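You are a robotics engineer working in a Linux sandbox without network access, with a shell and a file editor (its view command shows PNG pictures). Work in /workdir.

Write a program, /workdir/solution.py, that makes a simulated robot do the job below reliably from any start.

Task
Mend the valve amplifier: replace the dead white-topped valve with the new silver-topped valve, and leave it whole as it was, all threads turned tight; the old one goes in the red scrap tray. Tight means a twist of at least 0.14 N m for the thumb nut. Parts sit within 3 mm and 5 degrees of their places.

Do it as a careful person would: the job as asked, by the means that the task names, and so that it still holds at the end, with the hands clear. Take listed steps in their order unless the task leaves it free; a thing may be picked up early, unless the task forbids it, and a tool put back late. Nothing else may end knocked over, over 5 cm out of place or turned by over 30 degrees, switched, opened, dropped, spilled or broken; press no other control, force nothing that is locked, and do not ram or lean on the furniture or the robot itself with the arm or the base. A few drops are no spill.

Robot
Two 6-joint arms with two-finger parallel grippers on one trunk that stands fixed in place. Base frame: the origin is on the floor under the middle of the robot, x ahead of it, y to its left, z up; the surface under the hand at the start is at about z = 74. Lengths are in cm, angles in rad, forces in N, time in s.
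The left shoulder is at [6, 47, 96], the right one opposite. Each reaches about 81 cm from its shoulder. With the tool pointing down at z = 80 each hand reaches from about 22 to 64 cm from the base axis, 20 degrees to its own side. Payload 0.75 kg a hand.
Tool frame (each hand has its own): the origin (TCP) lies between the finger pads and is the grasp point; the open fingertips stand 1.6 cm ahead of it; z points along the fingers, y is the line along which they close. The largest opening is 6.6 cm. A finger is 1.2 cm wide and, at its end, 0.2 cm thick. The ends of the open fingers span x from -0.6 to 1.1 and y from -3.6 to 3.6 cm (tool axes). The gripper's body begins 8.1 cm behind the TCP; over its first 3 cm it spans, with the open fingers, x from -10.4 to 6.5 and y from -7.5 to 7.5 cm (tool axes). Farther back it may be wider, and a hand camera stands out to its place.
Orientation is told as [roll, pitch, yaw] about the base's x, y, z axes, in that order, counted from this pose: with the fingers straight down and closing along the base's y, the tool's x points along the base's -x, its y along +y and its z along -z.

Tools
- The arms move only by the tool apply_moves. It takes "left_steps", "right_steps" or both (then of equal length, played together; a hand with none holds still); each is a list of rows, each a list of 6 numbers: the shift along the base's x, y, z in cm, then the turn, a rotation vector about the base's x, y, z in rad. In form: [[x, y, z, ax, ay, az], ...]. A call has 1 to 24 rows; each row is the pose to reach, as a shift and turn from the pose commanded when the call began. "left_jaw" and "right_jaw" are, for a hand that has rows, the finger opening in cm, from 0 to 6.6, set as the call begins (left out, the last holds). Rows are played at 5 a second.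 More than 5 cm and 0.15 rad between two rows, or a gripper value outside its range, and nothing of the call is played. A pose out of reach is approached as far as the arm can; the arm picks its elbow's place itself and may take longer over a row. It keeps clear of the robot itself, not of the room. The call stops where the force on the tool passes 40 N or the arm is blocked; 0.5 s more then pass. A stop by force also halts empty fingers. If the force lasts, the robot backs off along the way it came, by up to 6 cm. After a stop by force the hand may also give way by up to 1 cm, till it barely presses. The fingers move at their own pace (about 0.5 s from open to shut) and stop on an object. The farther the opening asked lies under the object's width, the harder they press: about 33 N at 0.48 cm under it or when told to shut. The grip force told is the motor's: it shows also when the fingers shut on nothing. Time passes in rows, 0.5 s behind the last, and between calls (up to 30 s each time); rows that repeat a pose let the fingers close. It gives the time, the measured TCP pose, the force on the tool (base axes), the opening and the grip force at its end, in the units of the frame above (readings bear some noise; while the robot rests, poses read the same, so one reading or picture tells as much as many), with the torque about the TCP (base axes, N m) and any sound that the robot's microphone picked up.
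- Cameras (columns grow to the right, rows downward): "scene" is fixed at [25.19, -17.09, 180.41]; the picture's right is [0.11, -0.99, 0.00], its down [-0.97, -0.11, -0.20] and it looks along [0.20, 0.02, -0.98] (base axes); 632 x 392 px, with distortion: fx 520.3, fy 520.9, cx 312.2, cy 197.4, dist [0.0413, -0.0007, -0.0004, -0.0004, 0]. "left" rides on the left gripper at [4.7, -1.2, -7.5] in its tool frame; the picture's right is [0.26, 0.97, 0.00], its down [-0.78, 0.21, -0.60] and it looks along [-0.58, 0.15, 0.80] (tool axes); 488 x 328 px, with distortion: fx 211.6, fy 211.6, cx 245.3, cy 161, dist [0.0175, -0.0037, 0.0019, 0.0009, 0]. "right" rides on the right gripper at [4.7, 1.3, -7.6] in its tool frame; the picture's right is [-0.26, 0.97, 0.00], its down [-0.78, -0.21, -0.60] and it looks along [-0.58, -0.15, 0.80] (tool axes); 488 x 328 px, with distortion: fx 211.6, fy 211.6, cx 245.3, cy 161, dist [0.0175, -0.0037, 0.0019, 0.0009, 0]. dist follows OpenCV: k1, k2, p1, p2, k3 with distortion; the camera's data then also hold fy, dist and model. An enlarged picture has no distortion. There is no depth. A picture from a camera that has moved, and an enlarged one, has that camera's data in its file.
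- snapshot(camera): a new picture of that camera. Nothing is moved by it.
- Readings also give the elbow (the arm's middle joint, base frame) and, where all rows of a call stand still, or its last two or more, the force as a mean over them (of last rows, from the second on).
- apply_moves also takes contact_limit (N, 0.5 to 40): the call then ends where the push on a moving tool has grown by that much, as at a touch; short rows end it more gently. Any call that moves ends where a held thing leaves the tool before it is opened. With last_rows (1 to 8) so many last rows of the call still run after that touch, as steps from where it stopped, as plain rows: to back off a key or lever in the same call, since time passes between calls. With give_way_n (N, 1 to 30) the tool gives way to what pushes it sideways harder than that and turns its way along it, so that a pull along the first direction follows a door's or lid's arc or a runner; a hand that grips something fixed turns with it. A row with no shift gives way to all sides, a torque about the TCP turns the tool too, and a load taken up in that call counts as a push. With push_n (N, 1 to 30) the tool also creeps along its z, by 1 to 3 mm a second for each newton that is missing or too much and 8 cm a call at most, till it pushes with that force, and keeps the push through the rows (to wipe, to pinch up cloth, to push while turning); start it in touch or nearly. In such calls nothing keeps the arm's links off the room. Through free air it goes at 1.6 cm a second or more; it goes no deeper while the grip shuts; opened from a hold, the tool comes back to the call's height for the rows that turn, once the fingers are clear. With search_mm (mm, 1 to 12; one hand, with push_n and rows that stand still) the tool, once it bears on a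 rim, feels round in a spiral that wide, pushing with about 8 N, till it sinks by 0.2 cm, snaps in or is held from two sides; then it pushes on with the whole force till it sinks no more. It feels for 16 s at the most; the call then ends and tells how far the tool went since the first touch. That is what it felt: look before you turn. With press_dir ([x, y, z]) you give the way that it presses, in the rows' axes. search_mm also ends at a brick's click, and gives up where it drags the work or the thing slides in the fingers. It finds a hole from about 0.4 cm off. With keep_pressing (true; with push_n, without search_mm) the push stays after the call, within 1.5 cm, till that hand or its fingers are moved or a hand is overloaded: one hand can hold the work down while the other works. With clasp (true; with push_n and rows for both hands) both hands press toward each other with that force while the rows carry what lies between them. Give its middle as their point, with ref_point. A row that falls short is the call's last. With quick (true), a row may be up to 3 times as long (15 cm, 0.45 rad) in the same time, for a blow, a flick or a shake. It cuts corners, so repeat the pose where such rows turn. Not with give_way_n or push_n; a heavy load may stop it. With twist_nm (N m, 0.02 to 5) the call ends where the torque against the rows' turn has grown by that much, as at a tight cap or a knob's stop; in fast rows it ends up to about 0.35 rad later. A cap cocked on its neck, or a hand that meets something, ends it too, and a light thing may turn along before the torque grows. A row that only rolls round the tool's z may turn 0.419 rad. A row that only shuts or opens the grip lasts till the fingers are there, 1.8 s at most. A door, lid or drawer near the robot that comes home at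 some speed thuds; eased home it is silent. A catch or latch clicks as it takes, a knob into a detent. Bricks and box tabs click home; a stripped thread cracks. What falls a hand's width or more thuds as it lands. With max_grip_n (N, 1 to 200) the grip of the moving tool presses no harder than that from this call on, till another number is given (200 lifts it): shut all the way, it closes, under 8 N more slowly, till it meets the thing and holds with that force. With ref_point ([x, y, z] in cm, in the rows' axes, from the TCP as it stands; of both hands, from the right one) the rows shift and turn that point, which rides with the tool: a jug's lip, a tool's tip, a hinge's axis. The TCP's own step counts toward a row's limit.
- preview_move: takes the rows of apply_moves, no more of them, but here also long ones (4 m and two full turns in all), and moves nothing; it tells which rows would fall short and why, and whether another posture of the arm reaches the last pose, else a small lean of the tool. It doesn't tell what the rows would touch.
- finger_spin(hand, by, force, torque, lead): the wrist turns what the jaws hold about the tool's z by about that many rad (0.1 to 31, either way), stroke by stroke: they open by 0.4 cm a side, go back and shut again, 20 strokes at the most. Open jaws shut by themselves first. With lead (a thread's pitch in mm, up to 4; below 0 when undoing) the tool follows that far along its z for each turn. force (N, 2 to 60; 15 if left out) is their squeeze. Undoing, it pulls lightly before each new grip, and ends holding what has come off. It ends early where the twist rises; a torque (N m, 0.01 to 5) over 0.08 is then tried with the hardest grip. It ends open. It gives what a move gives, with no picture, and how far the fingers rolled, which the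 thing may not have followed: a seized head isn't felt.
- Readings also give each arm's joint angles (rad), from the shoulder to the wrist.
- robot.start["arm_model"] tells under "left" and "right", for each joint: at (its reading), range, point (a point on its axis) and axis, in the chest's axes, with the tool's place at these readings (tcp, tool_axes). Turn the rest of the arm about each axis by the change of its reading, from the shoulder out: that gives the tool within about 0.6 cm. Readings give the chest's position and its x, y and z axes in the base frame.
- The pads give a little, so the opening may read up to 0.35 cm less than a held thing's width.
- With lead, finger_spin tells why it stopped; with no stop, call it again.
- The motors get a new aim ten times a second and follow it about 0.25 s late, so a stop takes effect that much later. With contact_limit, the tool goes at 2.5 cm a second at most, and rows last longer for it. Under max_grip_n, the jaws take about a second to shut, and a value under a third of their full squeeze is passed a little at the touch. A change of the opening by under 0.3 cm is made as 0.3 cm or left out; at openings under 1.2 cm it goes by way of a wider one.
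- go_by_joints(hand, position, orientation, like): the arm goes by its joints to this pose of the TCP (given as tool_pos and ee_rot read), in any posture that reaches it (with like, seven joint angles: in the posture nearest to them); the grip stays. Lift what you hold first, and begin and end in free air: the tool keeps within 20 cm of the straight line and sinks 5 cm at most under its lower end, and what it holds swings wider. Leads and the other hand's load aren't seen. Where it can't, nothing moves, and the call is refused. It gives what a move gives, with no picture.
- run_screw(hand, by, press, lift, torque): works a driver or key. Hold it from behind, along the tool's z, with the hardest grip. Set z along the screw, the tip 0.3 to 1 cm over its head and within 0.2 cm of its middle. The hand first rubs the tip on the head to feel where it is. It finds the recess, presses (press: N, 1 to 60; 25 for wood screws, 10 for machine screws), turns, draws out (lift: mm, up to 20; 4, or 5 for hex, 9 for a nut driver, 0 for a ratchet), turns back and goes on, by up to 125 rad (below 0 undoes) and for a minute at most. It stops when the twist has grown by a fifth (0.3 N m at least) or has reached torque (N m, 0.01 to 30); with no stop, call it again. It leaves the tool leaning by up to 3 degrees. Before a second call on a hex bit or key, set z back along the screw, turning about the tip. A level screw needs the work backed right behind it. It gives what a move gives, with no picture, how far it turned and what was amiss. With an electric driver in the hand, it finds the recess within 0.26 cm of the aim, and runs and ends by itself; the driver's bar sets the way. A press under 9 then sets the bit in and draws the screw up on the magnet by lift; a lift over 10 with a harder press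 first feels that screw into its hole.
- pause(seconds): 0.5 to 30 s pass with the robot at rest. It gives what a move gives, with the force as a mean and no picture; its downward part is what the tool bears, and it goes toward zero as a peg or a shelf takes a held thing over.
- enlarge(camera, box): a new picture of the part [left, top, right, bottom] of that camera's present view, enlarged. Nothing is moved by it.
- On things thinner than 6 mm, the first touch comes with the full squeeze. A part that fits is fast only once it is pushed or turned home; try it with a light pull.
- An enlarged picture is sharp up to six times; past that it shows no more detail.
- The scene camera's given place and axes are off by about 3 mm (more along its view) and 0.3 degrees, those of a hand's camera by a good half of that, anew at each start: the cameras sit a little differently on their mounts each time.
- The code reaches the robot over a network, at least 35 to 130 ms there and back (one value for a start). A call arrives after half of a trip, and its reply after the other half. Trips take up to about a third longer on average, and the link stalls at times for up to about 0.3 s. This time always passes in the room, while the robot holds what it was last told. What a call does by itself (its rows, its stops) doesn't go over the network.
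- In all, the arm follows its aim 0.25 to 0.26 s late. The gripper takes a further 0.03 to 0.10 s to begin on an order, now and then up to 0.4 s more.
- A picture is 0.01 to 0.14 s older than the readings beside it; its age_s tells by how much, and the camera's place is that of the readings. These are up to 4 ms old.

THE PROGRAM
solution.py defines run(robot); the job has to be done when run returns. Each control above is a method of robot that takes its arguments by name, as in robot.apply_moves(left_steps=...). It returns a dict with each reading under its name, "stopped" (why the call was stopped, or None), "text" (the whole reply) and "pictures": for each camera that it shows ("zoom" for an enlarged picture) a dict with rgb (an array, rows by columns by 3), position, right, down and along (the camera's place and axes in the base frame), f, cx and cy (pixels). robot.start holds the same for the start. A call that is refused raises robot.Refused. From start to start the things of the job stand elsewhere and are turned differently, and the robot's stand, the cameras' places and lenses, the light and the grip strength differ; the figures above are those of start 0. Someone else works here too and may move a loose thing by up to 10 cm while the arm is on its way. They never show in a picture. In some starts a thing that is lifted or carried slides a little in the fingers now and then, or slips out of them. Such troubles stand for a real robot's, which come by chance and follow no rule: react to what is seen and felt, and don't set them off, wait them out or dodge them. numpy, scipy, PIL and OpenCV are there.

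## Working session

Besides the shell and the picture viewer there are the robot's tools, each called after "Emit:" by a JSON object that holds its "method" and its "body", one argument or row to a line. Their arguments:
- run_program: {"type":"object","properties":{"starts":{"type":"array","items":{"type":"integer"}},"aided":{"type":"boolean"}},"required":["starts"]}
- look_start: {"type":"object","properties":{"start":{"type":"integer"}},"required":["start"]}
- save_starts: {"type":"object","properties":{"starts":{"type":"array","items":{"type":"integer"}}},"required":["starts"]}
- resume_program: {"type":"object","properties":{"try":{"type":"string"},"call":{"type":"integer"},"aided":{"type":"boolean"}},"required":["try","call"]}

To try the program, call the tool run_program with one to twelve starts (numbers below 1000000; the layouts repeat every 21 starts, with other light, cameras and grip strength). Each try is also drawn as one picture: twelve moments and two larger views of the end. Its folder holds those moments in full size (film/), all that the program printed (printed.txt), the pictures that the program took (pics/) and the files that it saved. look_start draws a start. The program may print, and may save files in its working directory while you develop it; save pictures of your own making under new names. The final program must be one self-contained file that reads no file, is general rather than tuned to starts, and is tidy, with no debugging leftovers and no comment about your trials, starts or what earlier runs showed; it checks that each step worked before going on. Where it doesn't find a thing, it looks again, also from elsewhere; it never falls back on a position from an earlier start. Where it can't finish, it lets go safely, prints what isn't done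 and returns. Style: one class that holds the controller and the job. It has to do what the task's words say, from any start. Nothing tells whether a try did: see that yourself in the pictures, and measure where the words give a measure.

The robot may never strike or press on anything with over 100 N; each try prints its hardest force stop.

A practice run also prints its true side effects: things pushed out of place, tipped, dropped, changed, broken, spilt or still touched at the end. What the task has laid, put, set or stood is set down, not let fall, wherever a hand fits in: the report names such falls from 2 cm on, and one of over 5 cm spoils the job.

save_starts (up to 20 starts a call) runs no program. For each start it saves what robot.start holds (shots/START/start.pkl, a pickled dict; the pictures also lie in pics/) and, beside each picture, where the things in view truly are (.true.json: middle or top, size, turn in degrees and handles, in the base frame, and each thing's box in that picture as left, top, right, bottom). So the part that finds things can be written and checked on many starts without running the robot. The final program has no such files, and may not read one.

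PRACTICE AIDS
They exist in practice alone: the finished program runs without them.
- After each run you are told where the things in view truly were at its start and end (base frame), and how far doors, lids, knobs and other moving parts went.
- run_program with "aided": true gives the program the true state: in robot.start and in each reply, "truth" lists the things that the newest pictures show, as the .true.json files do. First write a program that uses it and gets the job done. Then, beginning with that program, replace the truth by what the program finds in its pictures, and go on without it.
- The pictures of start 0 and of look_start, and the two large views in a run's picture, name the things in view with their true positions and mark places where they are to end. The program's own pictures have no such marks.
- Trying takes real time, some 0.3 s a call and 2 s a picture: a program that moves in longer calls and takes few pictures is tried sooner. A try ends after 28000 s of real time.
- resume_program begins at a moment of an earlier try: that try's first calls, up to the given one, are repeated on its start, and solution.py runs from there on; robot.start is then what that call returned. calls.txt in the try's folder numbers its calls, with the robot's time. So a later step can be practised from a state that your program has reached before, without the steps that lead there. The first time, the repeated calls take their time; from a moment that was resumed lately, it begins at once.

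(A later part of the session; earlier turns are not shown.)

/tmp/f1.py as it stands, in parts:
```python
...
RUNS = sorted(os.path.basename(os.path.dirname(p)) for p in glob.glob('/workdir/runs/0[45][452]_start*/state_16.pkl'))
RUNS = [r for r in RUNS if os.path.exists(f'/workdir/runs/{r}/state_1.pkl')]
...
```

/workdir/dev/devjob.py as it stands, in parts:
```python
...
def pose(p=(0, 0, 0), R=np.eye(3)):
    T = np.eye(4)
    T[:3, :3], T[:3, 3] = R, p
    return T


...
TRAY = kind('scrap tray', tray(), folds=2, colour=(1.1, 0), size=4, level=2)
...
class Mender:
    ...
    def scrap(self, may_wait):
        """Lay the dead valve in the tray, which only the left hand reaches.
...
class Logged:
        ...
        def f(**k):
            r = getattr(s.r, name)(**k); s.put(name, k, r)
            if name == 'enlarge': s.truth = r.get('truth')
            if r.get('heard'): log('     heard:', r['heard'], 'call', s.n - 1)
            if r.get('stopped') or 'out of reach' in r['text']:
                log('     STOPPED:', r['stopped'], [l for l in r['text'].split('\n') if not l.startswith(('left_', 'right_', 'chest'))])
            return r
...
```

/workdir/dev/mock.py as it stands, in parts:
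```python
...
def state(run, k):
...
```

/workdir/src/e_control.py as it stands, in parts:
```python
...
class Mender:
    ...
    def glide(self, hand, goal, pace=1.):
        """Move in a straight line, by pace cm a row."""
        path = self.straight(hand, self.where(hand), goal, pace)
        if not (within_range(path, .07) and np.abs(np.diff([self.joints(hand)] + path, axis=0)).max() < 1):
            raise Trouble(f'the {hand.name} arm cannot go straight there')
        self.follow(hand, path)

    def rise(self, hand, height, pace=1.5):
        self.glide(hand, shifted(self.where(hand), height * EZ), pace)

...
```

```bash
cd /workdir; cat > /tmp/f6.py <<'EOF'
"""Hand-over and tray with the cage standing at unusual places."""
from f1 import *
def go(a):
    run, xy = a; m = state(run, 9); m.now = dict(m.now); m.things['cage'].T = pose([*xy, 0])
    for h in m.hands: h.balked = []
    def follow(hand, path, jaw=None):
        m.now[hand.name + '_joint angles'] = list(np.insert(path[-1], 2, 0))
        if jaw is not None: m.now[hand.name + '_grip_width'] = jaw
    def set_jaw(hand, w): m.now[hand.name + '_grip_width'] = w or 2.8
    m.follow, m.set_jaw = follow, set_jaw
    m.anchor = lambda h: setattr(h, 'adrift', False)
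    m.sight = lambda *a, **k: [None, None]; m.spot = lambda *a, **k: Record(good=True)
    m.settle = lambda hand, goal, *a, **k: m.glide(hand, goal); m.lower = lambda hand, d, p: m.rise(hand, -d + .25)
    T = m.things['tray'].T; m.recall = lambda th: setattr(th, 'T', T) if th.sort is TRAY else None
    try: m.scrap(True)
    except Trouble as e:
        import traceback; return f'FAIL {run[4:]} {xy} bench {m.state[42:44].round()} {e} ' + '>'.join(f.name for f in traceback.extract_tb(e.__traceback__)[1:])
    return 'OK'
if __name__ == '__main__':
    from multiprocessing import Pool
    runs = {tuple((state(r, 9).state[42:44] / 5).round()): r for r in RUNS}.values()
    with Pool(2) as p: rs = p.map(go, list(product(runs, [(-17, 2), (-17, 10), (-17, 14), (-17, 18), (-13, 14), (-13, 18), (-17, 22)])), 1)
    print(sum(r == 'OK' for r in rs), 'of', len(rs)); print('\n'.join(r for r in rs if r != 'OK'))
EOF
cd /tmp; time timeout 560 python3 f6.py | cut -c1-170
```

```text
28 of 28

real	0m6.823s
user	0m10.785s
sys	0m1.948s
```

```bash
cd /workdir && ls && ls src && cat src/[a-h]_*.py > /tmp/cand.py && diff /tmp/cand.py solution.py; awk 'length>120' /tmp/cand.py; python3 -m py_compile /tmp/cand.py && wc -l /tmp/cand.py; ls runs | tail -5
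```

```text
__pycache__
dev
pics
runs
shots
solution.py
src
start0
a_geometry.py
b_shapes.py
c_models.py
d_vision.py
e_control.py
f_sensing.py
g_handling.py
h_job.py
961c961
<         A long part stays the way round that it is on the amplifier, and may have to go farther for room.
---
>         A long part stays the way round that it is on the amplifier.
964,965c964
<         radius, yaws = (20, [0]) if sort.folds else (8, headings(8))
<         for step, side, yaw in product(square(radius, 4), (1, -1), yaws):
---
>         for step, side, yaw in product(square(8, 4), (1, -1), headings(1 if sort.folds else 8)):
1730 /tmp/cand.py
068_start208
068_start209
069_start198
070_start198
071_start194
```

```bash
cd /workdir && sed -n 1,480p /tmp/cand.py
```

```text
"""Mend the valve amplifier.

The amplifier is taken apart from the top (thumb nuts, cage, caps, retainer), the dead valve is laid in
the scrap tray, the new valve is stood up in the wooden block and plugged in, and all is put back.

The arms are soft and read their pose some degrees wrong, so edge models of the parts are fitted to the
hand cameras' pictures: the amplifier tells where a hand truly is, and a held part how it sits in the
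fingers. Lengths are in cm, angles in rad, forces in N; poses are 4 x 4 matrices.
"""
from contextlib import suppress
from functools import lru_cache
from itertools import product, takewhile
from types import SimpleNamespace as Record

import cv2
import numpy as np
from scipy.spatial import ConvexHull
from scipy.spatial.transform import Rotation

# ---------------------------------------------------------------------------------------------- geometry

EX, EY, EZ = np.eye(3)
DOWN = np.diag([-1., 1., -1.])
norm = np.linalg.norm


def unit(v):
    return v / np.maximum(norm(v, axis=-1, keepdims=True), 1e-9)


def rot(v):
    return cv2.Rodrigues(np.array(v, float))[0]


def rvec(R):
    return Rotation.from_matrix(R).as_rotvec()


def wrapped(angle, period=2 * np.pi):
    return (angle + period / 2) % period - period / 2


def pose(p=(0, 0, 0), R=np.eye(3)):
    T = np.eye(4)
    T[:3, :3], T[:3, 3] = R, p
    return T


def turned(yaw):
    return pose(R=rot(yaw * EZ))


def inv(T):
    return pose(-T[:3, :3].T @ T[:3, 3], T[:3, :3].T)


def moved(T, points):
    return np.asarray(points, float) @ T[:3, :3].T + T[:3, 3]


def gap(goal, T):
    """Shift and rotation vector, in the outer axes, that take T to goal."""
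    return np.r_[goal[:3, 3] - T[:3, 3], rvec(goal[:3, :3] @ T[:3, :3].T)]


def shifted(T, step):
    return pose(T[:3, 3] + step[:3], T[:3, :3] if len(step) == 3 else rot(step[3:]) @ T[:3, :3])


def nudged(T, step, about):
    """T after a shift and a turn about a point, all in T's own axes."""
    R = rot(step[3:])
    return T @ pose(about + step[:3] - R @ about, R)


def offset(T, origin, about):
    """The step by which nudged takes origin to T."""
    D = inv(origin) @ T
    return np.r_[moved(D, about) - about, rvec(D[:3, :3])]


def tilt(T):
    return np.arccos(np.clip(T[2, 2], -1, 1))


def headings(count):
    return np.arange(count) * 2 * np.pi / count


def square(radius, step):
    """Level offsets that fill a square."""
    ticks = np.arange(-round(radius / step), round(radius / step) + 1) * step
    return np.array(list(product(ticks, ticks, [0])))


# ------------------------------------------------------------------------------------------------ shapes
# A piece is a pair of edge samples and the planes of a convex solid (or None). An edge sample is a row:
# point, tangent, the normals of the two faces that meet there, rounding radius, whether it shows as a
# crease, spacing, and the number of its solid. A sample without normals is the side of a round rod.

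NO_EDGES = np.zeros((0, 16))


def samples(points, tangent, first, second, rounding, crease, spacing):
    E = np.full((len(points), 16), -1.)
    E[:, :3], E[:, 3:6], E[:, 6:9], E[:, 9:12] = points, tangent, first, second
    E[:, 12:15] = rounding, crease, spacing
    return E


def line(a, b, first, second, rounding=0, crease=True, step=.25):
    a, b = np.array(a, float), np.array(b, float)
    count = max(2, round(norm(b - a) / step))
    points = a + np.outer((np.arange(count) + .5) / count, b - a)
    return samples(points, unit(b - a), first, second, rounding, crease, norm(b - a) / count)


def circle(count, axis=EZ, span=(0, 2 * np.pi)):
    angle = span[0] + (np.arange(count) + .5) * (span[1] - span[0]) / count
    across = np.roll(np.abs(axis), 1)
    return np.outer(np.cos(angle), across) + np.outer(np.sin(angle), np.roll(across, 1))


def ring(centre, radius, count, face=EZ, rounding=0, crease=True, flat=False, span=(0, 2 * np.pi)):
    out = circle(count, face, span)
    return samples(np.array(centre) + out * (radius - rounding) - face * rounding, np.cross(face, out), face,
                   face if flat else out, rounding, crease, radius * (span[1] - span[0]) / count)


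def marks(*edges):
    return [(np.vstack(edges), None)]


def hull(points):
    return [(NO_EDGES, np.unique(ConvexHull(points).equations.round(6), axis=0))]


def solid(low, high):
    return [(NO_EDGES, np.c_[np.vstack([np.eye(3), -np.eye(3)]), np.r_[np.negative(high), low]])]


def box(low, high, rounding=0, corner=0, crease=False, bottom=False, upright=True, step=.25):
    (x0, y0, z0), (x1, y1, z1), r, c = low, high, rounding, max(corner, rounding)
    E = []
    for z, face in [(z1 - r, EZ)] + [(z0 + r, -EZ)] * bottom:
        E += [line([x, y0 + c, z], [x, y1 - c, z], face, side, r, crease, step)
              for x, side in ((x0 + r, -EX), (x1 - r, EX))]
        E += [line([x0 + c, y, z], [x1 - c, y, z], face, side, r, crease, step)
              for y, side in ((y0 + r, -EY), (y1 - r, EY))]
    if upright:
        E += [line([x, y, z0 + r + .1], [x, y, z1 - r - .1], first, second, c, False, step)
              for x, first in ((x0 + c, -EX), (x1 - c, EX)) for y, second in ((y0 + c, -EY), (y1 - c, EY))]
    return [(np.vstack(E), solid(low, high)[0][1])]


def rod(foot, radius, length, axis=EZ, rounding=0, crease=True, top=0, bottom=0, step=.25):
    """A round rod; top and bottom are the numbers of samples round its ends."""
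    foot, E = np.array(foot, float), [NO_EDGES]
    if top:
        E.append(ring(foot + axis * length, radius, top, axis, rounding, crease))
    if bottom:
        E.append(ring(foot, radius, bottom, -axis, 0, False))
    if step:
        E += [line(foot + axis * .05, foot + axis * (length - rounding - .05), 0, 0, side * radius, False, step)
              for side in (1, -1)]
    normals = np.vstack([circle(12, axis), axis, -axis])
    return [(np.vstack(E), np.c_[normals, -normals @ foot - np.r_[np.full(12, radius), length, 0]])]


def ball(centre, radius, count):
    height, angle = np.linspace(-.95, .95, count)[:, None], np.arange(count) * 2.39996
    tangents = np.c_[np.sqrt(1 - height ** 2) * np.c_[np.cos(angle), np.sin(angle)], height]
    return marks(samples(np.tile(centre, (count, 1)), tangents, 0, 0, radius, False, 8 * radius / count))


def placed(pieces, T):
    out = []
    for E, planes in pieces:
        E = E.copy()
        E[:, :12] = (E[:, :12].reshape(-1, 3) @ T[:3, :3].T).reshape(-1, 12)
        E[:, :3] += T[:3, 3]
        out.append((E, None if planes is None else planes @ inv(T)))
    return out


def shape(pieces):
    edges, solids = [NO_EDGES], []
    for E, planes in pieces:
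        edges.append(E.copy())
        edges[-1][:, 15] = -1 if planes is None else len(solids)
        solids += [] if planes is None else [planes]
    return Record(pieces=pieces, edges=np.vstack(edges), planes=np.vstack(solids + [np.zeros((0, 4))]),
                  starts=np.cumsum([0] + [len(planes) for planes in solids[:-1]]))


def distance(body, points):
    """How far each point at least is from the solids of a shape; below 0 inside."""
    return np.maximum.reduceat(points @ body.planes[:, :3].T + body.planes[:, 3], body.starts, axis=1).min(1)


def pierce(body, points, rays, grow=0):
    """How far along each ray, from 0 to 1, it leaves each solid of a shape; 0 where it misses the solid."""
    if not len(body.planes):
        return np.zeros((len(points), 1))
    height, slope = points @ body.planes[:, :3].T + body.planes[:, 3] - grow, rays @ body.planes[:, :3].T
    cut = -height / np.where(np.abs(slope) < 1e-9, 1e-9, slope)
    enter = np.maximum.reduceat(np.where(slope <= -1e-9, cut, 0), body.starts, axis=1)
    leave = np.minimum.reduceat(np.where(slope > -1e-9, cut, 1), body.starts, axis=1).clip(0, 1)
    return np.where(np.maximum(enter, 0) < leave, leave, 0)


def hidden(body, points, eye, grow, owner=-1):
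    """Which points the solids of a shape hide from an eye; a point's own solid does not count."""
    hit = pierce(body, points, eye - points, grow) > 0
    return (hit & (np.reshape(owner, (-1, 1)) != np.arange(hit.shape[1]))).any(1)


def on_top(body, points):
    """The points, each at the height of the highest solid of a shape there, or on the table."""
    return np.c_[points[:, :2], 20 * pierce(body, points * [1, 1, 0], 20 * EZ).max(1)]


def skin(low, high, step=2):
    """Points on the faces of a box."""
    ticks = [np.linspace(a, b, int(np.ceil((b - a) / step)) + 1) for a, b in zip(low, high)]
    points = np.array(list(product(*ticks)))
    return points[(np.isclose(points, low) | np.isclose(points, high)).any(1)]


# ------------------------------------------------------------------------------------------------ models
# The bench frame lies on the table under the middle of the cage, with y along the cage and the knobs
# toward -x. A part's own frame lies in the middle of the face that it is seated on.

NUT_Y, CAP_Y, VALVE_Y = 7.8, 5.6, 2.4
DECK_Z, SOCKET_Z, RETAINER_Z, CAP_Z, NUT_Z, BLOCK_Z = 3.8, 4.2, 11.02, 11.32, 13.5, 2.26
PINS = circle(8, span=(-np.pi / 8, 15 * np.pi / 8)) * .87


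def chassis():
    pieces = (box([-4.02, -13, 0], [9.52, 13, DECK_Z], .32)
              + marks(line([-4.03, -12.5, 3.685], [-4.03, 12.5, 3.685], -EX, -EX))
              + box([5.24, 3.4, DECK_Z], [7.76, 11, 9.49]) + solid([4.2, 4.3, DECK_Z], [9.1, 10.2, 9])
              + box([5.24, -11.19, DECK_Z], [7.76, -5.22, 8.3]) + solid([4.2, -10.8, DECK_Z], [9.1, -5.9, 7.8])
              + rod([6.81, -.79, DECK_Z], 1.26, 4.76, rounding=.05, top=24))
    for y in (1.8, 6.2):
        pieces += rod([-4.02, y, 2.54], .84, 1.13, -EX, .08, False, top=20)
    for side in (1, -1):
        pieces += marks(line([-4.03, side * 12.82, .7], [-4.03, side * 12.82, 3.1], -EX, -EX))
        for y, radius, shoulder, pin, tip in ((CAP_Y, .45, RETAINER_Z, .23, 12.5), (NUT_Y, .4, 13.3, .25, 14.65)):
            pieces += rod([0, side * y, DECK_Z], radius, shoulder - DECK_Z, top=14, step=.5)
            pieces += rod([0, side * y, shoulder], pin, tip - shoulder - .15, step=.2)
            pieces += marks(ring([0, side * y, tip], .14, 10, flat=True))
        socket = np.array([0, side * VALVE_Y, SOCKET_Z])
        pieces += rod(socket - .4 * EZ, 1.67, .4, rounding=.05, top=32, step=0)
        pieces += marks(ring(socket, .4, 16, flat=True), *[ring(socket + pin, .15, 6, flat=True) for pin in PINS])
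    return pieces


def retainer():
    (edges, planes), = box([-1.8, -6.6, 0], [1.8, 6.6, .3], corner=1, bottom=True, upright=False, step=.2)
    corners = [ring([x, y, z], 1, 6, face, crease=False, span=(k * np.pi / 2, (k + 1) * np.pi / 2))
               for k, (x, y) in enumerate([(.8, 5.6), (-.8, 5.6), (-.8, -5.6), (.8, -5.6)])
               for z, face in ((.3, EZ), (0, -EZ))]
    holes = [ring([0, side * y, .3], radius, count, flat=True)
             for y, radius, count in ((VALVE_Y, 1.03, 24), (CAP_Y, .3, 12)) for side in (1, -1)]
    return [(np.vstack([edges] + corners + holes), planes)]


def valve():
    return (rod([0, 0, 0], 1.48, 2, rounding=.03, top=32, bottom=32, step=.2) + rod([0, 0, 2], 1.41, 3.7, step=.3)
            + ball([0, 0, 5.77], 1.41, 48) + rod([0, 0, 5.7], .8, 1.1, step=0)
            + rod([0, 0, 0], .39, 1.4, -EZ, .15, False, top=12))


def tray():
    rim = marks(line([4.5, -5.7, 2.8], [4.5, 5.7, 2.8], EZ, EZ), line([-3.7, 6.5, 2.8], [3.7, 6.5, 2.8], EZ, EZ))
    half = rim + solid([4.2, -6.4, 0], [4.4, 6.4, 2.7]) + solid([-4.4, 6.2, 0], [4.4, 6.4, 2.7])
    return half + placed(half, turned(np.pi)) + solid([-4.2, -6.2, 0], [4.2, 6.2, .38])


def nut():
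    hub = marks(*[ring([0, 0, z], radius, count, -EZ) for z, radius, count in ((0, .68, 20), (.42, 1.07, 32))],
                ring([0, 0, 0], .27, 16, -EZ, flat=True), ring([0, 0, 1.46], .27, 16, flat=True))
    return rod([0, 0, .42], 1.07, 1.04, rounding=.05, top=32, step=.15) + rod([0, 0, 0], .68, .42, step=.15) + hub


def cap():
    return (rod([0, 0, 0], .75, 1.53, crease=False, top=24, bottom=24, step=.12)
            + marks(ring([0, 0, 1.68], .6, 20), ring([0, 0, 0], .28, 16, -EZ, flat=True)))


def resting(sort, slant):
    """A thing's pose on the table when its z axis slants so far toward x, with its spot over the origin."""
    T = pose(R=rot(slant * EY)) @ pose(-sort.spot * EZ)
    return shifted(T, -moved(T, sort.shape.edges[:, :3])[:, 2].min() * EZ)


def kind(name, pieces, **traits):
    """A sort of thing. Its traits:
    clear: the share of its outline that shows even in a poor picture; folds: its symmetry about z, 0 if round;
    slants: the angles of its z axis in which it can rest, the usual one first;
    colour: its chroma, or None if it is just dark; spot, size: where on its axis, and how widely, that shows;
    level: how high over the table that is when it rests;
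    width, opening: how wide it is in the fingers, and how far they open for it;
    hold, waist: how high the fingers take it from above and from the side;
    entry, started, guided: how high over its seat it meets its guide, is surely on it, and is clear of it;
    mouth: its point that meets the guide; askew: how far the tool may lean from its grip.
    """
    body, entry = shape(pieces), traits.get('entry', 0)
    points = np.c_[body.edges[::3, :3], np.abs(body.edges[::3, 12])]
    middle = (points[:, :3].min(0) + points[:, :3].max(0)) / 2
    sort = Record(**{'clear': .48, 'folds': 0, 'slants': (0,), 'spot': 0, 'started': entry - .28, 'guided': entry,
                     'mouth': np.zeros(3), 'askew': .02, **traits}, name=name, shape=body, points=points,
                  middle=middle, span=(norm(points[:, :3] - middle, axis=1) + points[:, 3]).max())
    sort.rests = [resting(sort, slant) if slant else pose() for slant in sort.slants]
    return sort


CHASSIS = chassis()
NUT = kind('thumb nut', nut(), slants=(0, .75, np.pi / 2, np.pi), clear=.38, colour=(.22, -1), spot=.95, size=1,
           level=1.3, width=2.1, opening=3.3, hold=1.5, waist=.95, entry=1.15, askew=.22)
CAP = kind('cap', cap(), slants=(0, np.pi / 2, np.pi), clear=.38, colour=(-.5, .55), spot=.8, size=.75, level=1.2,
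           width=1.3, opening=2.8, hold=1.5, waist=.8, entry=1.18)
CAGE = kind('cage', box([-2.8, -9, 0], [2.8, 9, 9.7], corner=.37, bottom=True)
            + marks(*[ring([0, y, 9.7], .31, 12, flat=True) for y in (NUT_Y, -NUT_Y)]), clear=.55, folds=2,
            colour=None, size=3, level=8, width=5.55, opening=6.6, hold=7.4, entry=1.35, guided=10.85, mouth=9.5 * EZ)
RETAINER = kind('retainer', retainer(), folds=2, colour=(.8, -.15), size=2, level=.3, width=3.5, opening=4.8, hold=1,
                entry=1.48)
VALVE = kind('valve', valve(), slants=(np.pi / 2,), clear=.35, colour=(.25, -.04), spot=1, size=1.3, level=1.7,
             width=2.8, opening=4.3, hold=4.5, waist=3.3, entry=1.4, started=.92, mouth=-1.4 * EZ)
BLOCK = kind('wooden block', box([-2.38, -2.38, .63], [2.38, 2.38, BLOCK_Z], corner=.22, crease=True)
             + box([-2.39, -3.79, 0], [2.39, 3.79, .63], .05, bottom=True, upright=False)
             + marks(ring([0, 0, BLOCK_Z], 1.1, 32, flat=True)), folds=2, colour=(.38, -.5), size=2.4, level=2)
TRAY = kind('scrap tray', tray(), folds=2, colour=(1.1, 0), size=4, level=2)
AMPLIFIER = kind('amplifier', CHASSIS + placed(CAGE.shape.pieces, pose(DECK_Z * EZ)), folds=1, colour=None, size=3,
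                 level=12)

# -------------------------------------------------------------------------------------------------- arms
# Poses of an arm are counted from its shoulder; side is 1 for the right arm and -1 for the left one.

SHOULDER, UPPER_ARM, FOREARM, WRIST = np.array([6., -47, 0]), np.array([5.955, 0, 30]), 30., 19.98
LOWEST = np.array([-2.9, -1.7, .6, -2.95, .3, -2.95])
HIGHEST = np.array([2.9, 1.15, 2.6, 2.95, 2.12, 2.95])
PAD, TIPS = .6 * EZ, pose(-.12 * EX)
HAND_BOXES = (([-3, -7.5, -11.3], [3, 7.5, -8.1]), ([-3, -3, -23], [3, 3, -12]),
              ([-11.3, -2.4, -15.5], [-5.5, 2.4, -10]), ([4.3, -2.6, -9.6], [6.5, 2.6, -7.4]))
HAND_BODY = np.vstack([skin(*corners) for corners in HAND_BOXES])


def forward(q, side):
    """The tool's pose, and a point and the direction of each joint's axis."""
    T, points, axes = pose(), [], []
    links = (0 * EZ, 0 * EZ, UPPER_ARM, FOREARM * EZ, 0 * EZ, 0 * EZ)
    for link, axis, angle in zip(links, (side * EZ, EY, EY, side * EZ, EY, side * EZ), q):
        T = T @ pose(link, rot(axis * angle))
        points.append(T[:3, 3])
        axes.append(T[:3, :3] @ axis)
    return T @ pose(WRIST * EZ), np.array(points), np.array(axes)


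def jacobian(q, side, point):
    """How a point of the tool shifts and turns with each joint."""
    T, points, axes = forward(q, side)
    return np.c_[np.cross(axes, moved(T, point) - points), axes].T


def inverse(T, side, straightest):
    """Joint angles for a pose. Where the elbow would be too straight, the tool leans about its pads."""
    pad, R, hand, upper = moved(T, PAD), T[:3, :3], WRIST + PAD[2], norm(UPPER_ARM)
    kink = np.arctan2(UPPER_ARM[0], UPPER_ARM[2])
    reach = upper ** 2 + FOREARM ** 2 + 2 * upper * FOREARM * np.cos(straightest - kink)
    allowed = np.arccos(np.clip((pad @ pad + hand ** 2 - reach) / (2 * hand * norm(pad)), -1, 1))
    R = rot(unit(np.cross(R[:, 2], pad)) * max(0, np.arccos(R[:, 2] @ unit(pad)) - allowed)) @ R
    wrist = pad - hand * R[:, 2]
    heading = np.arctan2(wrist[1], wrist[0])
    elbow = kink + np.arccos(np.clip((wrist @ wrist - upper ** 2 - FOREARM ** 2) / (2 * upper * FOREARM), -1, 1))
    arm = UPPER_ARM + FOREARM * rot(elbow * EY)[:, 2]
    pitch = np.arctan2(norm(wrist[:2]), wrist[2]) - np.arctan2(arm[0], arm[2])
    M = (rot(heading * EZ) @ rot((pitch + elbow) * EY)).T @ R
    return np.array([side * heading, pitch, elbow, side * np.arctan2(M[1, 2], M[0, 2]),
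                     np.arccos(np.clip(M[2, 2], -1, 1)), side * np.arctan2(M[2, 1], -M[2, 0])])


def within_range(q, slack=0.):
    return bool(np.all((np.array(q) > LOWEST - slack) & (np.array(q) < HIGHEST + slack)))


def burden(q, side):
    """How hard the hand's weight turns each joint, about 1 at most."""
    return -jacobian(q, side, -8 * EZ)[2] / [1, 50, 30, 12, 12, np.inf]


def lag(q, side, way):
    """How far past q a joint has to be aimed, for weight and friction, if it arrives going a given way."""
    load = burden(q, side)
    friction = np.array([.0025, .004, .003, .0025, .004, .003]) + np.abs(load) * [0, .0125, .003, .001, .001, 0]
    return way * friction - load * [0, .02, .009, .002, .002, 0]


def finger_edges(width):
    ends = (([-.05, -.007, 1.672], [.7, -.007, 1.66]), ([-.207, .007, 1.527], [-1.462, .355, -2]),
            ([.829, .329, 1.55], [1.316, 1.308, -.8]))
    return shape(marks(*[line(*(np.array(pair) + width / 2 * EY) * [1, side, 1], EX - EZ, EX - EZ, step=.1)
                         for pair in ends for side in (1, -1)]))


def finger_solids(width):
    tip = [*product((-.24, .93), (-.08, .35), [1.76]), *product((-2.8, 2.4), (.42, 3.4), [-5.5])]
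    root = [(x, y, z) for x, z in ((2.1, -3.3), (2.95, -4.3), (3.2, -6.8), (-2.8, -6.8), (-2.8, -5.5))
            for y in (.17, 3.4)]
    return [hull((np.array(corners) + width / 2 * EY) * [1, side, 1])[0] for corners in (tip, root) for side in (1, -1)]


@lru_cache(maxsize=16)
def hand_points(width):
    """Points on the hand, each with the room that it needs."""
    tip = np.array(list(product((-.16, .35, .85), (0, .27), [1.68], [0])))
    root = np.array(list(product((-2.7, 0, 2.9), (.4, 3.3), [-5.5], [.7])))
    finger = np.linspace(tip, root, 10).reshape(-1, 4) + [0, width / 2, 0, 0]
    return np.vstack([finger, finger * [1, -1, 1, 1], np.c_[HAND_BODY, np.full(len(HAND_BODY), 1.2)]])


def lacking(T, width):
    """How far the tool has to be raised from T for its fingers to be above the table."""
    return max(0, -moved(T, hand_points(width)[:, :3])[:, 2].min())


def grip_pose(height, yaw, lean=0.):
    """The tool with its pads on the z axis, leaning about the line that they close along."""
    return pose(height * EZ, rot(yaw * EZ) @ DOWN @ rot(lean * EY)) @ pose(-PAD)


# ------------------------------------------------------------------------------------------------ vision
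# A view is an undistorted picture with its focal length f, its centre c, its colour cast and the camera's
# pose T. Screens are pairs of a shape and its pose that may hide what is looked for.

def camera_pose(picture):
    axes = np.c_[picture['right'], picture['down'], picture['along']]
    return pose(picture['position'], Rotation.from_matrix(axes).as_matrix())


def make_view(picture, T, cast):
    return Record(image=cv2.GaussianBlur(picture['rgb'].astype(np.float32), (0, 0), .7), f=picture['f'],
                  c=np.array([picture['cx'], picture['cy']]), T=T, cast=cast, maps={})


def project(view, points):
    return points[..., :2] / np.maximum(points[..., 2:], .5) * view.f + view.c


def in_sight(view, points, screens, margin=3):
    """Which points lie within the picture and behind no screen."""
    ahead = moved(inv(view.T), points)
    pixels = project(view, ahead)
    inside = (pixels > margin) & (pixels < np.array(view.image.shape[1::-1]) - 1 - margin)
    seen = (ahead[:, 2] > 1) & inside.all(1)
    for body, T in screens:
        seen[seen] = ~hidden(body, moved(inv(T), points[seen]), moved(inv(T), view.T[:3, 3]), .02)
    return seen


def outline(body, T, view, screens=(), margin=3):
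    """The edge samples of a shape that a view should show, with their pixels, normals and weights."""
    M = inv(view.T) @ T
    eye, E = inv(M)[:3, 3], body.edges
    point, tangent, first, second, radius = E[:, :3], E[:, 3:6], E[:, 6:9], E[:, 9:12], E[:, 12:13]
    sight, middle = unit(point - eye), unit(first + second)
    a, b, along = (first * sight).sum(1), (second * sight).sum(1), (tangent * sight).sum(1)
    side = ~first.any(1)
    rim, fold = side | (a * b < 0), (a < -.08) & (b < -.08) & (E[:, 13] > 0)
    out = unit(np.cross(tangent, sight))
    out *= np.where(side | ((out * middle).sum(1) > 0), 1, -1)[:, None]
    sine = np.clip(radius / norm(np.cross(point - eye, tangent), axis=1, keepdims=True), -.9, .9)
    out = out * np.sqrt(1 - sine ** 2) - sine * unit(sight - tangent * along[:, None])
    point = point + radius * np.where(rim[:, None], out, middle)
    keep = np.flatnonzero((rim | fold) & (np.abs(along) < .97))
    keep = keep[in_sight(view, moved(T, point[keep]), screens, margin)]
    keep = keep[~hidden(body, point[keep], eye, -.03, E[keep, 15])]
    ahead = moved(M, point[keep])
    pixels = project(view, ahead)
```

```bash
cd /workdir && sed -n 480,900p /tmp/cand.py
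```

```text
    pixels = project(view, ahead)
    run = (project(view, ahead + .01 * tangent[keep] @ M[:3, :3].T) - pixels) / .01
    return Record(points=point[keep], pixels=pixels, normals=unit(run) @ [[0, 1], [-1, 0]],
                  weights=np.minimum(1, (norm(run, axis=1) * E[keep, 14] / 3) ** 2))


def crossings(view, edge, reach):
    """Where the three clearest edges cross each sample's normal, and how clear they are."""
    steps = np.arange(-reach - 2, reach + 3.)
    across = edge.normals[:, None, None] * steps[:, None]
    along = (edge.normals @ [[0, 1], [-1, 0]])[:, None, None] * np.array([-2, 0, 2])[:, None, None]
    pixels = (edge.pixels[:, None, None] + across + along).astype(np.float32).reshape(len(across), -1, 2)
    profile = cv2.remap(view.image, pixels, None, cv2.INTER_LINEAR, borderMode=cv2.BORDER_REPLICATE)
    profile = profile.reshape(len(across), 3, -1, 3).mean(1)
    slope = norm(profile[:, 2:] - profile[:, :-2], axis=2)
    a, b, c = slope[:, :-2], slope[:, 1:-1], slope[:, 2:]
    power = np.where((b >= a) & (b > c), b / (10 + .06 * norm(profile[:, 2:-2], axis=2)), 0)
    place = steps[2:-2] + np.clip(.5 * (a - c) / np.minimum(a - 2 * b + c, -1e-6), -.5, .5)
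    best = np.argsort(-power, axis=1)[:, :3]
    power = np.take_along_axis(power, best, 1)
    return np.take_along_axis(place, best, 1), np.where(power > .35, power ** 2 / (1 + power ** 2), 0)


def fit(body, guess, cov, views, screens=(), about=np.zeros(3), reaches=(6, 3), start=None):
    """Pull a shape onto the edges of some views. The score is the share of its outline that is found."""
    T, prior = guess if start is None else start, np.linalg.inv(cov)
    for reach in reaches:
        rows = []
        for view in views:
            edge, M = outline(body, T, view, screens), inv(view.T) @ T
            if len(edge.points):
                ahead = moved(M, edge.points)
                pull = np.c_[edge.normals, -(edge.normals * ahead[:, :2]).sum(1) / ahead[:, 2]]
                pull = pull * (view.f / ahead[:, 2:]) @ M[:3, :3]
                rows.append((np.c_[pull, np.cross(edge.points - about, pull)], edge.weights[:, None],
                             *crossings(view, edge, reach)))
        if not rows:
            return Record(T=T, cov=cov, score=0, support=0, surprise=0)
        J, weights, place, power = map(np.vstack, zip(*rows))
        strayed, step = offset(T, guess, about), np.zeros(6)
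        for blur in np.geomspace(reach * .6, max(.6, reach * .15), 8):
            match = power * np.exp(-.5 * ((place - (J @ step)[:, None]) / blur) ** 2)
            match *= weights / (match.sum(1, keepdims=True) + .08) / (4 * max(blur, 1) ** 2)
            information = J.T @ (J * match.sum(1, keepdims=True)) + prior
            step = np.linalg.solve(information, J.T @ (match * place).sum(1) - prior @ strayed)
        T = nudged(T, step, about)
    found = (weights * power * np.exp(-.5 * ((place - (J @ step)[:, None]) / 1.2) ** 2)).max(1).sum()
    strayed = offset(T, guess, about)
    return Record(T=T, cov=np.linalg.inv(information), score=found / (weights.sum() + 2), support=weights.sum(),
                  surprise=np.sqrt(strayed @ prior @ strayed))


def edge_maps(view, blur):
    """For twelve directions, how much nearer each pixel is to such an edge than its surroundings are."""
    if blur not in view.maps:
        image = cv2.GaussianBlur(view.image, (0, 0), .8)
        gx, gy = cv2.Sobel(image, cv2.CV_32F, 1, 0) / 4, cv2.Sobel(image, cv2.CV_32F, 0, 1) / 4
        xx, xy, yy = (gx * gx).sum(2), (gx * gy).sum(2), (gy * gy).sum(2)
        power = (xx + yy) / (8 + .05 * norm(image, axis=2)) ** 2
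        angle, maps = .5 * np.arctan2(2 * xy, xx - yy), []
        for k in range(12):
            near = (power / (1 + power) * np.cos(angle - k * np.pi / 12) ** 24).astype(np.float32)
            near = cv2.GaussianBlur(cv2.dilate(near, np.ones((blur | 1, blur | 1), np.uint8)), (0, 0), blur * .6)
            maps.append(np.pad(near - .7 * cv2.GaussianBlur(near, (0, 0), blur * 2.5), 1))
        view.maps[blur] = np.array(maps)
    return view.maps[blur]


def rate(view, edge, T, steps, about, blur):
    """How well an outline, nudged by each of many steps, lies on the view's edges."""
    pick = np.linspace(0, len(edge.points) - 1, min(200, len(edge.points))).astype(int)
    M, (height, width) = inv(view.T) @ T, view.image.shape[:2]
    turns = (M[:3, :3] @ Rotation.from_rotvec(steps[:, 3:]).as_matrix()).transpose(0, 2, 1)
    pixels = project(view, (edge.points[pick] - about) @ turns + moved(M, about + steps[:, :3])[:, None]) + 1.5
    angle = np.arctan2(edge.normals[pick, 1], edge.normals[pick, 0]) + (steps[:, 3:] @ M[2, :3])[:, None]
    values = edge_maps(view, blur)[np.round(angle * 12 / np.pi).astype(int) % 12,
                                   np.clip(pixels[..., 1], 0, height + 1).astype(int),
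                                   np.clip(pixels[..., 0], 0, width + 1).astype(int)]
    return values @ edge.weights[pick] / (edge.weights[pick].sum() + 2)


def match(body, guess, cov, view, screens=(), about=np.zeros(3), tries=1200):
    """Like fit, but from the best of many poses drawn round the guess, so as not to stick on a wrong edge."""
    edge, starts = outline(body, guess, view, screens, margin=-30), [guess]
    if len(edge.points) >= 12:
        spread, random = np.linalg.cholesky(cov).T, np.random.default_rng(0)
        draws = random.normal(size=(tries, 6)) * 1.3
        for blur, stride in zip((7, 7, 4, 4, 2, 2), .35 * .7 ** np.arange(6)):
            merit = rate(view, edge, guess, draws @ spread, about, blur) - .004 * (draws ** 2).sum(1)
            best = draws[np.argsort(-merit)[:50]]
            jitter = random.normal(size=(300, 6)) * random.uniform(.2, 1, (300, 1)) * stride
            draws = np.vstack([best, np.repeat(best, 6, axis=0) + jitter])
        starts += [nudged(guess, draw @ spread, about) for draw in best[[0, 10, 40]]]
    fits = [fit(body, guess, cov * 4, [view], screens, about, (5, 3), start) for start in starts]
    return max(fits, key=lambda found: found.score - .005 * found.surprise ** 2)


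def chroma(rgb):
    """The logarithms of red and blue over green."""
    logs = np.log(rgb + 10.)
    return logs[..., ::2] - logs[..., 1:2]


def colour_cast(rgb):
    """The chroma of a picture that shows mostly the grey table and the black fingers."""
    pixels = rgb.reshape(-1, 3)
    return np.median(chroma(pixels[pixels.sum(1) > pixels.sum(1).mean()]), axis=0)


def colours(view, points):
    pixels = np.round(project(view, moved(inv(view.T), points))).astype(int)
    return view.image[pixels[:, 1], pixels[:, 0]]


def tint(view, points, colour):
    """How much of a colour, or of darkness, a view shows at some points: up to 1, below 0 if far too much."""
    rgb = colours(view, points)
    if colour is None:
        return np.clip(1.6 - 2 * rgb.sum(1) / np.percentile(view.image[::4, ::4].sum(2), 70), 0, 1)
    colour = np.array(colour) / np.dot(colour, colour)
    along, across = ((chroma(rgb) - view.cast) @ np.c_[colour, colour @ [[0, 1], [-1, 0]]]).T
    hue = np.exp(-(across / (.35 * np.maximum(along, .6))) ** 2)
    return np.clip(along, 0, 1) * hue - 2 * np.clip(along - 2.3, 0, 1)


def doubt(T, shifts, turns):
    """A covariance for a part at T, in its own axes, from spreads along and about the outer axes."""
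    axes = np.kron(np.eye(2), T[:3, :3])
    return axes.T @ np.diag(np.r_[shifts, turns] ** 2) @ axes


def is_round(sort, T):
    """Whether a thing in this pose looks the same from all sides."""
    return not sort.folds and abs(T[2, 2]) > .99


def settled(T, sort, rest, height):
    """The nearest pose in which a thing rests in a given way on a level surface."""
    R = T[:3, :3] @ rest[:3, :3].T
    flat = pose(height * EZ) @ turned(np.arctan2(R[1, 0] - R[0, 1], R[0, 0] + R[1, 1])) @ rest
    return shifted(flat, (moved(T, sort.middle) - moved(flat, sort.middle)) * [1, 1, 0])


def match_along(sort, found, cov, view, screens):
    """The fit found for a long thing, or a clearly better one along its length, where its sides look the same."""
    length = EY if sort.folds else EZ
    wide = cov + np.diag(np.r_[4 * length, 0, 0, 0])
    fits = [match(sort.shape, found.T @ pose(far * length), wide, view, screens, sort.middle) for far in (-7, -3, 3, 7)]
    better = [other for other in fits if other.score > found.score + .08 and other.support > .6 * found.support]
    return max(better, key=lambda other: other.score, default=found)


def patches(sort, view, screens, centre, radius, floor=shape([])):
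    """Where, within a square on the table or on a floor, a view shows a thing's colour; the clearest first."""
    step = max(.3, sort.size / 4)
    grid = on_top(floor, square(radius, step) + [centre[0], centre[1], 0]) + sort.level * EZ
    seen, heat = in_sight(view, grid, screens), np.zeros(len(grid), np.float32)
    heat[seen] = tint(view, grid[seen], sort.colour)
    heat = cv2.GaussianBlur(heat.reshape(round(len(grid) ** .5), -1), (0, 0), .6 * sort.size / step)
    peaks = np.flatnonzero((heat == cv2.dilate(heat, np.ones((9, 9), np.uint8))) & (heat > .2))
    return grid[peaks[np.argsort(grid[peaks, 2] - 3 * heat.flat[peaks])]]


def recognise(sort, view, screens, patch, slack=1):
    """The best fit of a thing that rests at a patch; slack widens its height and tilt."""
    offsets, fits = square(max(1.2 * sort.size, .6 * sort.span), .15 * sort.size), []
    blur = int(np.clip(.2 * sort.size * view.f / norm(view.T[:3, 3] - patch), 2, 7))
    for rest in sort.rests:
        period, rated = .1 if is_round(sort, rest) else 2 * np.pi / max(1, sort.folds), []
        for yaw in np.arange(-period / 2, period / 2, np.pi / 18):
            T = pose(patch - sort.level * EZ) @ turned(yaw) @ rest
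            edge = outline(sort.shape, T, view, screens)
            if len(edge.points) >= 12:
                merit = rate(view, edge, T, np.c_[offsets @ T[:3, :3], 0 * offsets], np.zeros(3), blur)
                rated.append((merit.max(), shifted(T, offsets[merit.argmax()])))
        starts = [T for _, T in sorted(rated, key=lambda item: -item[0])]
        for T in starts[:3] + [T for T in starts if T[:3, 2] @ starts[0][:3, 2] < .5][:1]:
            swing = .001 if is_round(sort, T) else .08
            cov = doubt(T, [.2 * sort.size, .2 * sort.size, .2 * slack], [.006 * slack, .006 * slack, swing])
            fits.append(match(sort.shape, T, cov, view, screens, sort.middle, tries=600))
            fits[-1].rest = rest
    return max(fits, key=lambda found: (found.score - .25) * found.support ** .5, default=Record(score=0, support=0))


# ------------------------------------------------------------------------------------------------- robot
# A Kalman filter holds, for each arm, its joints' zero errors, their bending under weight, its shoulder's
# place and what is left over in the present posture, and last the amplifier's place and heading.

TABLE, BODY_X, COLUMN, NEAR_X, FAR_X = 74 * EZ, 12, 13, 24, 63
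ARM_DOUBT = np.array([.012, .025, .03, .03, .04, .03, 0, .015, .015, .02, .03, 0, .4, .4, .3])
POSTURE_DOUBT = np.array([.003, .004, .005, .008, .008, .01])
COMPLIANCE = np.array([0, 3e-5, 3e-5, 0, 0, 0])
ROLL, HOVER = np.eye(6)[5], .6
STROKE, THREAD, LEAD, TIGHT, TOUCH = 2.88, 38., .0127, .14, 12


class Trouble(Exception):
    """A step did not go as it should."""


class Mender:
    def __init__(self, robot):
        self.robot, self.now = robot, robot.start
        self.state = np.zeros(46)
        self.cov = np.diag(np.r_[ARM_DOUBT, POSTURE_DOUBT, ARM_DOUBT, POSTURE_DOUBT, np.zeros(4)] ** 2)
        self.right, self.left = self.new_hand('right', 1), self.new_hand('left', -1)
        self.hands = self.right, self.left
        self.things, self.dead = {}, None
        self.add('cage', CAGE, pose(DECK_Z * EZ))
        self.add('retainer', RETAINER, pose(RETAINER_Z * EZ))
        for name, side in ('right', -1), ('left', 1):
            self.add(name + ' nut', NUT, pose([0, side * NUT_Y, NUT_Z]))
            self.add(name + ' cap', CAP, pose([0, side * CAP_Y, CAP_Z]))
            self.add(name + ' valve', VALVE, pose([0, side * VALVE_Y, SOCKET_Z]))
        for name, sort in ('block', BLOCK), ('tray', TRAY), ('new valve', VALVE):
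            self.add(name, sort)

    def add(self, name, sort, seat=None):
        """A thing has a pose T, which is None while it is held or missing; then last tells where it was.

        Of a nut, screwed tells by what angle it is on its thread.
        """
        self.things[name] = Record(name=name, sort=sort, seat=seat, T=seat, fitted=seat is not None, last=None,
                                   unrest=.04, screwed=THREAD)

    def holder(self, thing):
        return next((hand for hand in self.hands if hand.held is thing), None)

    def by_top(self, thing):
        """Whether a thing is a valve that is held from above."""
        return thing.sort is VALVE and self.right.held is thing and tilt(self.right.grip) > 2.6

    def new_hand(self, name, side):
        picture = self.now['pictures'][name]
        read = pose(self.now[name + '_tool_pos'],
                    Rotation.from_euler('xyz', self.now[name + '_ee_rot']).as_matrix() @ DOWN)
        return Record(name=name, side=side, slot=0 if side > 0 else 21,
                      shoulder=SHOULDER * [1, side, 1] + self.now['chest position'],
                      mount=inv(read) @ camera_pose(picture), f=picture['f'], cast=colour_cast(picture['rgb']),
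                      c=np.array([picture['cx'], picture['cy']]), size=np.array(picture['rgb'].shape[1::-1]),
                      command=None, way=np.zeros(6), adrift=True, held=None, taken=None, grip=None, balked=[])

    # ------------------------------------------------------------------------------- where the hands are

    def joints(self, hand):
        return np.delete(self.now[hand.name + '_joint angles'], 2)

    def width(self, hand):
        return self.now[hand.name + '_grip_width']

    def bench(self, state=None):
        """The bench frame in the robot's base frame."""
        state = self.state if state is None else state
        return pose(TABLE + state[42:45]) @ turned(state[45])

    def errors(self, hand, q, state):
        """An arm's shoulder in the bench frame, and how far its joints truly are from their readings q."""
        own = state[hand.slot:hand.slot + 21]
        return (inv(self.bench(state)) @ pose(hand.shoulder + own[12:15]),
                own[:6] + own[6:12] * burden(q, hand.side) + own[15:])

    def where(self, hand, q=None, state=None):
        """The tool's true pose in the bench frame."""
        q = self.joints(hand) if q is None else q
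        shoulder, bend = self.errors(hand, q, self.state if state is None else state)
        return shoulder @ forward(q + bend, hand.side)[0]

    def solve(self, hand, goal):
        """The joint readings with which the tool is truly at goal."""
        q = self.joints(hand)
        for _ in range(3):
            shoulder, bend = self.errors(hand, q, self.state)
            q = inverse(inv(shoulder) @ goal, hand.side, LOWEST[2] + .02 + bend[2]) - bend
        return q

    def forget_posture(self, hand, turn):
        """Let the errors that belong to one posture fade, after the joints have turned so far."""
        keep, fresh, span = np.ones(46), np.zeros(46), slice(hand.slot + 15, hand.slot + 21)
        keep[span], fresh[span] = np.exp(-turn / .5), POSTURE_DOUBT ** 2
        self.state = self.state * keep
        self.cov = self.cov * np.outer(keep, keep) + np.diag(fresh * (1 - keep ** 2))

    # -------------------------------------------------------------------------------------------- moving

    def act(self, control, **arguments):
        before = [self.joints(hand) for hand in self.hands]
        self.now = getattr(self.robot, control)(**arguments)
        for hand, q in zip(self.hands, before):
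            self.forget_posture(hand, norm(self.joints(hand) - q))
            if self.now['stopped']:
                self.lose_command(hand)

    def lose_command(self, hand):
        """After a stop the commanded poses of both hands are the measured ones."""
        hand.command, hand.way, hand.adrift = self.joints(hand), np.zeros(6), True

    def eased(self, hand):
        """The command with which an arm stays as it is; aimed past its friction, it would creep on."""
        if not (hand.adrift or hand.way.any()):
            return hand.command
        q, hand.way = self.joints(hand), np.zeros(6)
        return q + lag(q, hand.side, 0)

    def anchor(self, hand):
        """Command the pose that a hand is in, so that later rows count from a known command."""
        command = self.eased(hand)
        T = forward(command, hand.side)[0]
        self.act('go_by_joints', hand=hand.name, position=list(T[:3, 3] + hand.shoulder),
                 orientation=list(Rotation.from_matrix(T[:3, :3] @ DOWN).as_euler('xyz')),
                 like=list(np.insert(command, 2, 0)))
        if not self.now['stopped']:
            hand.command, hand.adrift = command, False

    def play(self, hand, commands, jaw=None):
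        """Send joint commands as rows, split where they are too long."""
        rows, last = [], hand.command
        for command in commands:
            step = gap(forward(command, hand.side)[0], forward(last, hand.side)[0])
            rolls_only = np.allclose(command[:5], last[:5])
            parts = abs(command[5] - last[5]) / .4 if rolls_only else max(norm(step[:3]) / 4.5, norm(step[3:]) / .135)
            rows += list(np.linspace(last, command, int(parts) + 2)[1:])
            last = command
        options = {} if jaw is None else {hand.name + '_jaw': jaw}
        for first in range(0, len(rows), 24):
            batch, origin = rows[first:first + 24], forward(hand.command, hand.side)[0]
            options[hand.name + '_steps'] = [list(gap(forward(row, hand.side)[0], origin)) for row in batch]
            self.act('apply_moves', **options)
            hand.command = batch[-1]
            if self.now['stopped'] or 'out of reach' in self.now['text']:
                self.lose_command(hand)
                if self.now['stopped'] or np.abs(hand.command - batch[-1]).max() > .1:
                    raise Trouble(f'the {hand.name} arm was stopped ({self.now["stopped"] or "out of reach"})')

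    def follow(self, hand, path, jaw=None):
        """Take the joints along a path of readings, allowing for weight and friction."""
        commands, last = [], self.joints(hand)
        for q in path:
            moving = np.abs(q - last) > .0012
            hand.way, last = np.where(moving, np.sign(q - last), hand.way), np.where(moving, q, last)
            commands.append(q + lag(q, hand.side, hand.way))
        self.play(hand, commands, jaw)

    def inch(self, hand, change, rows=2):
        """Turn some joints a little, while friction keeps the others exactly where they are."""
        q, moving = self.joints(hand), np.abs(change) > .0008
        way = np.where(moving, np.sign(change), hand.way)
        command = hand.command + lag(q, hand.side, way) - lag(q, hand.side, hand.way)
        hand.way = way
        self.play(hand, np.linspace(command, command + change * moving, rows + 1)[1:])

    def straight(self, hand, start, goal, pace):
        step = gap(goal, start)
        count = int(max(norm(step[:3]) / pace, norm(step[3:]) / min(.11, .06 * pace))) + 1
        return [self.solve(hand, shifted(start, step * (k + 1) / count)) for k in range(count)]

    def glide(self, hand, goal, pace=1.):
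        """Move in a straight line, by pace cm a row."""
        path = self.straight(hand, self.where(hand), goal, pace)
        if not (within_range(path, .07) and np.abs(np.diff([self.joints(hand)] + path, axis=0)).max() < 1):
            raise Trouble(f'the {hand.name} arm cannot go straight there')
        self.follow(hand, path)

    def rise(self, hand, height, pace=1.5):
        self.glide(hand, shifted(self.where(hand), height * EZ), pace)

    def set_jaw(self, hand, opening):
        self.play(hand, [self.eased(hand)] * 2, jaw=opening)

    def roll(self, hand, angle):
        """Turn the last joint by an angle."""
        self.play(hand, [hand.command + ROLL * angle])

    # ------------------------------------------------------------------------------------------ planning

    def scene(self, without=None, small=True):
        """The shape of all that is known to stand on the bench, or of all but the small round parts."""
        return shape(CHASSIS + [piece for thing in self.things.values()
                                if thing.T is not None and thing is not without and (small or thing.sort.folds)
                                for piece in placed(thing.sort.shape.pieces, thing.T)])

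    def other_hand(self, hand):
        other = self.left if hand is self.right else self.right
        body = [solid(*corners)[0] for corners in HAND_BOXES]
        return placed(finger_solids(self.width(other)) + body, self.where(other))

    def clearance(self, points, T, scene):
        """The room to spare round some points of a hand at T; there is none at the robot's own body."""
        spots, room = moved(T, points[:, :3]), points[:, 3]
        under, (x, y, _) = (spots[:, 2] - room).min() + .3, moved(self.bench(), spots).T
        if under < 0 or x.min() < BODY_X or np.hypot(x - SHOULDER[0], np.abs(y) + SHOULDER[1]).min() < COLUMN:
            return -1
        return min(under, (distance(scene, spots) - room).min())

    def swings(self, hand, start, goal):
        """Paths of the joints between two poses: with the tool going straight, and with each joint turning evenly."""
        first, last = self.joints(hand) if start is None else self.solve(hand, start), self.solve(hand, goal)
        ends = [self.where(hand, q)[:3, 3] for q in (first, last)]
        arc = np.linspace(first, last, int(max(norm(ends[1] - ends[0]) / 3, np.abs(last - first).max() / .12)) + 2)
        yield [pose(place, self.where(hand, q)[:3, :3]) for place, q in zip(np.linspace(*ends, len(arc)), arc)], arc
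        yield [self.where(hand, q) for q in arc], arc

    def travel(self, hand, goal, jaw=None):
        """Go to a pose by a short way over whatever stands in between, and with a load by the lowest one.

        If the other hand is close by to begin with, it is enough to get no closer.
        """
        if hand.adrift:
            self.anchor(hand)
        jaw = None if hand.held else jaw
        here, points = self.where(hand), hand_points(max(self.width(hand), jaw or 0))
        scene, other = self.scene(), shape(self.other_hand(hand))
        if hand.held:
            load = hand.held.sort.points
            points = np.vstack([points, np.c_[moved(hand.grip, load[:, :3]), load[:, 3]]])

        def apart(T):
            return (distance(other, moved(T, points[:, :3])) - points[:, 3]).min()

        least = min(1.4, apart(here) - .3)
        rises = (np.arange(0, max(1, 35 - T[2, 3]), 2.5) for T in (here, goal))
        heights, care = np.array([here[2, 3], goal[2, 3]]), 3 * bool(hand.held)
```

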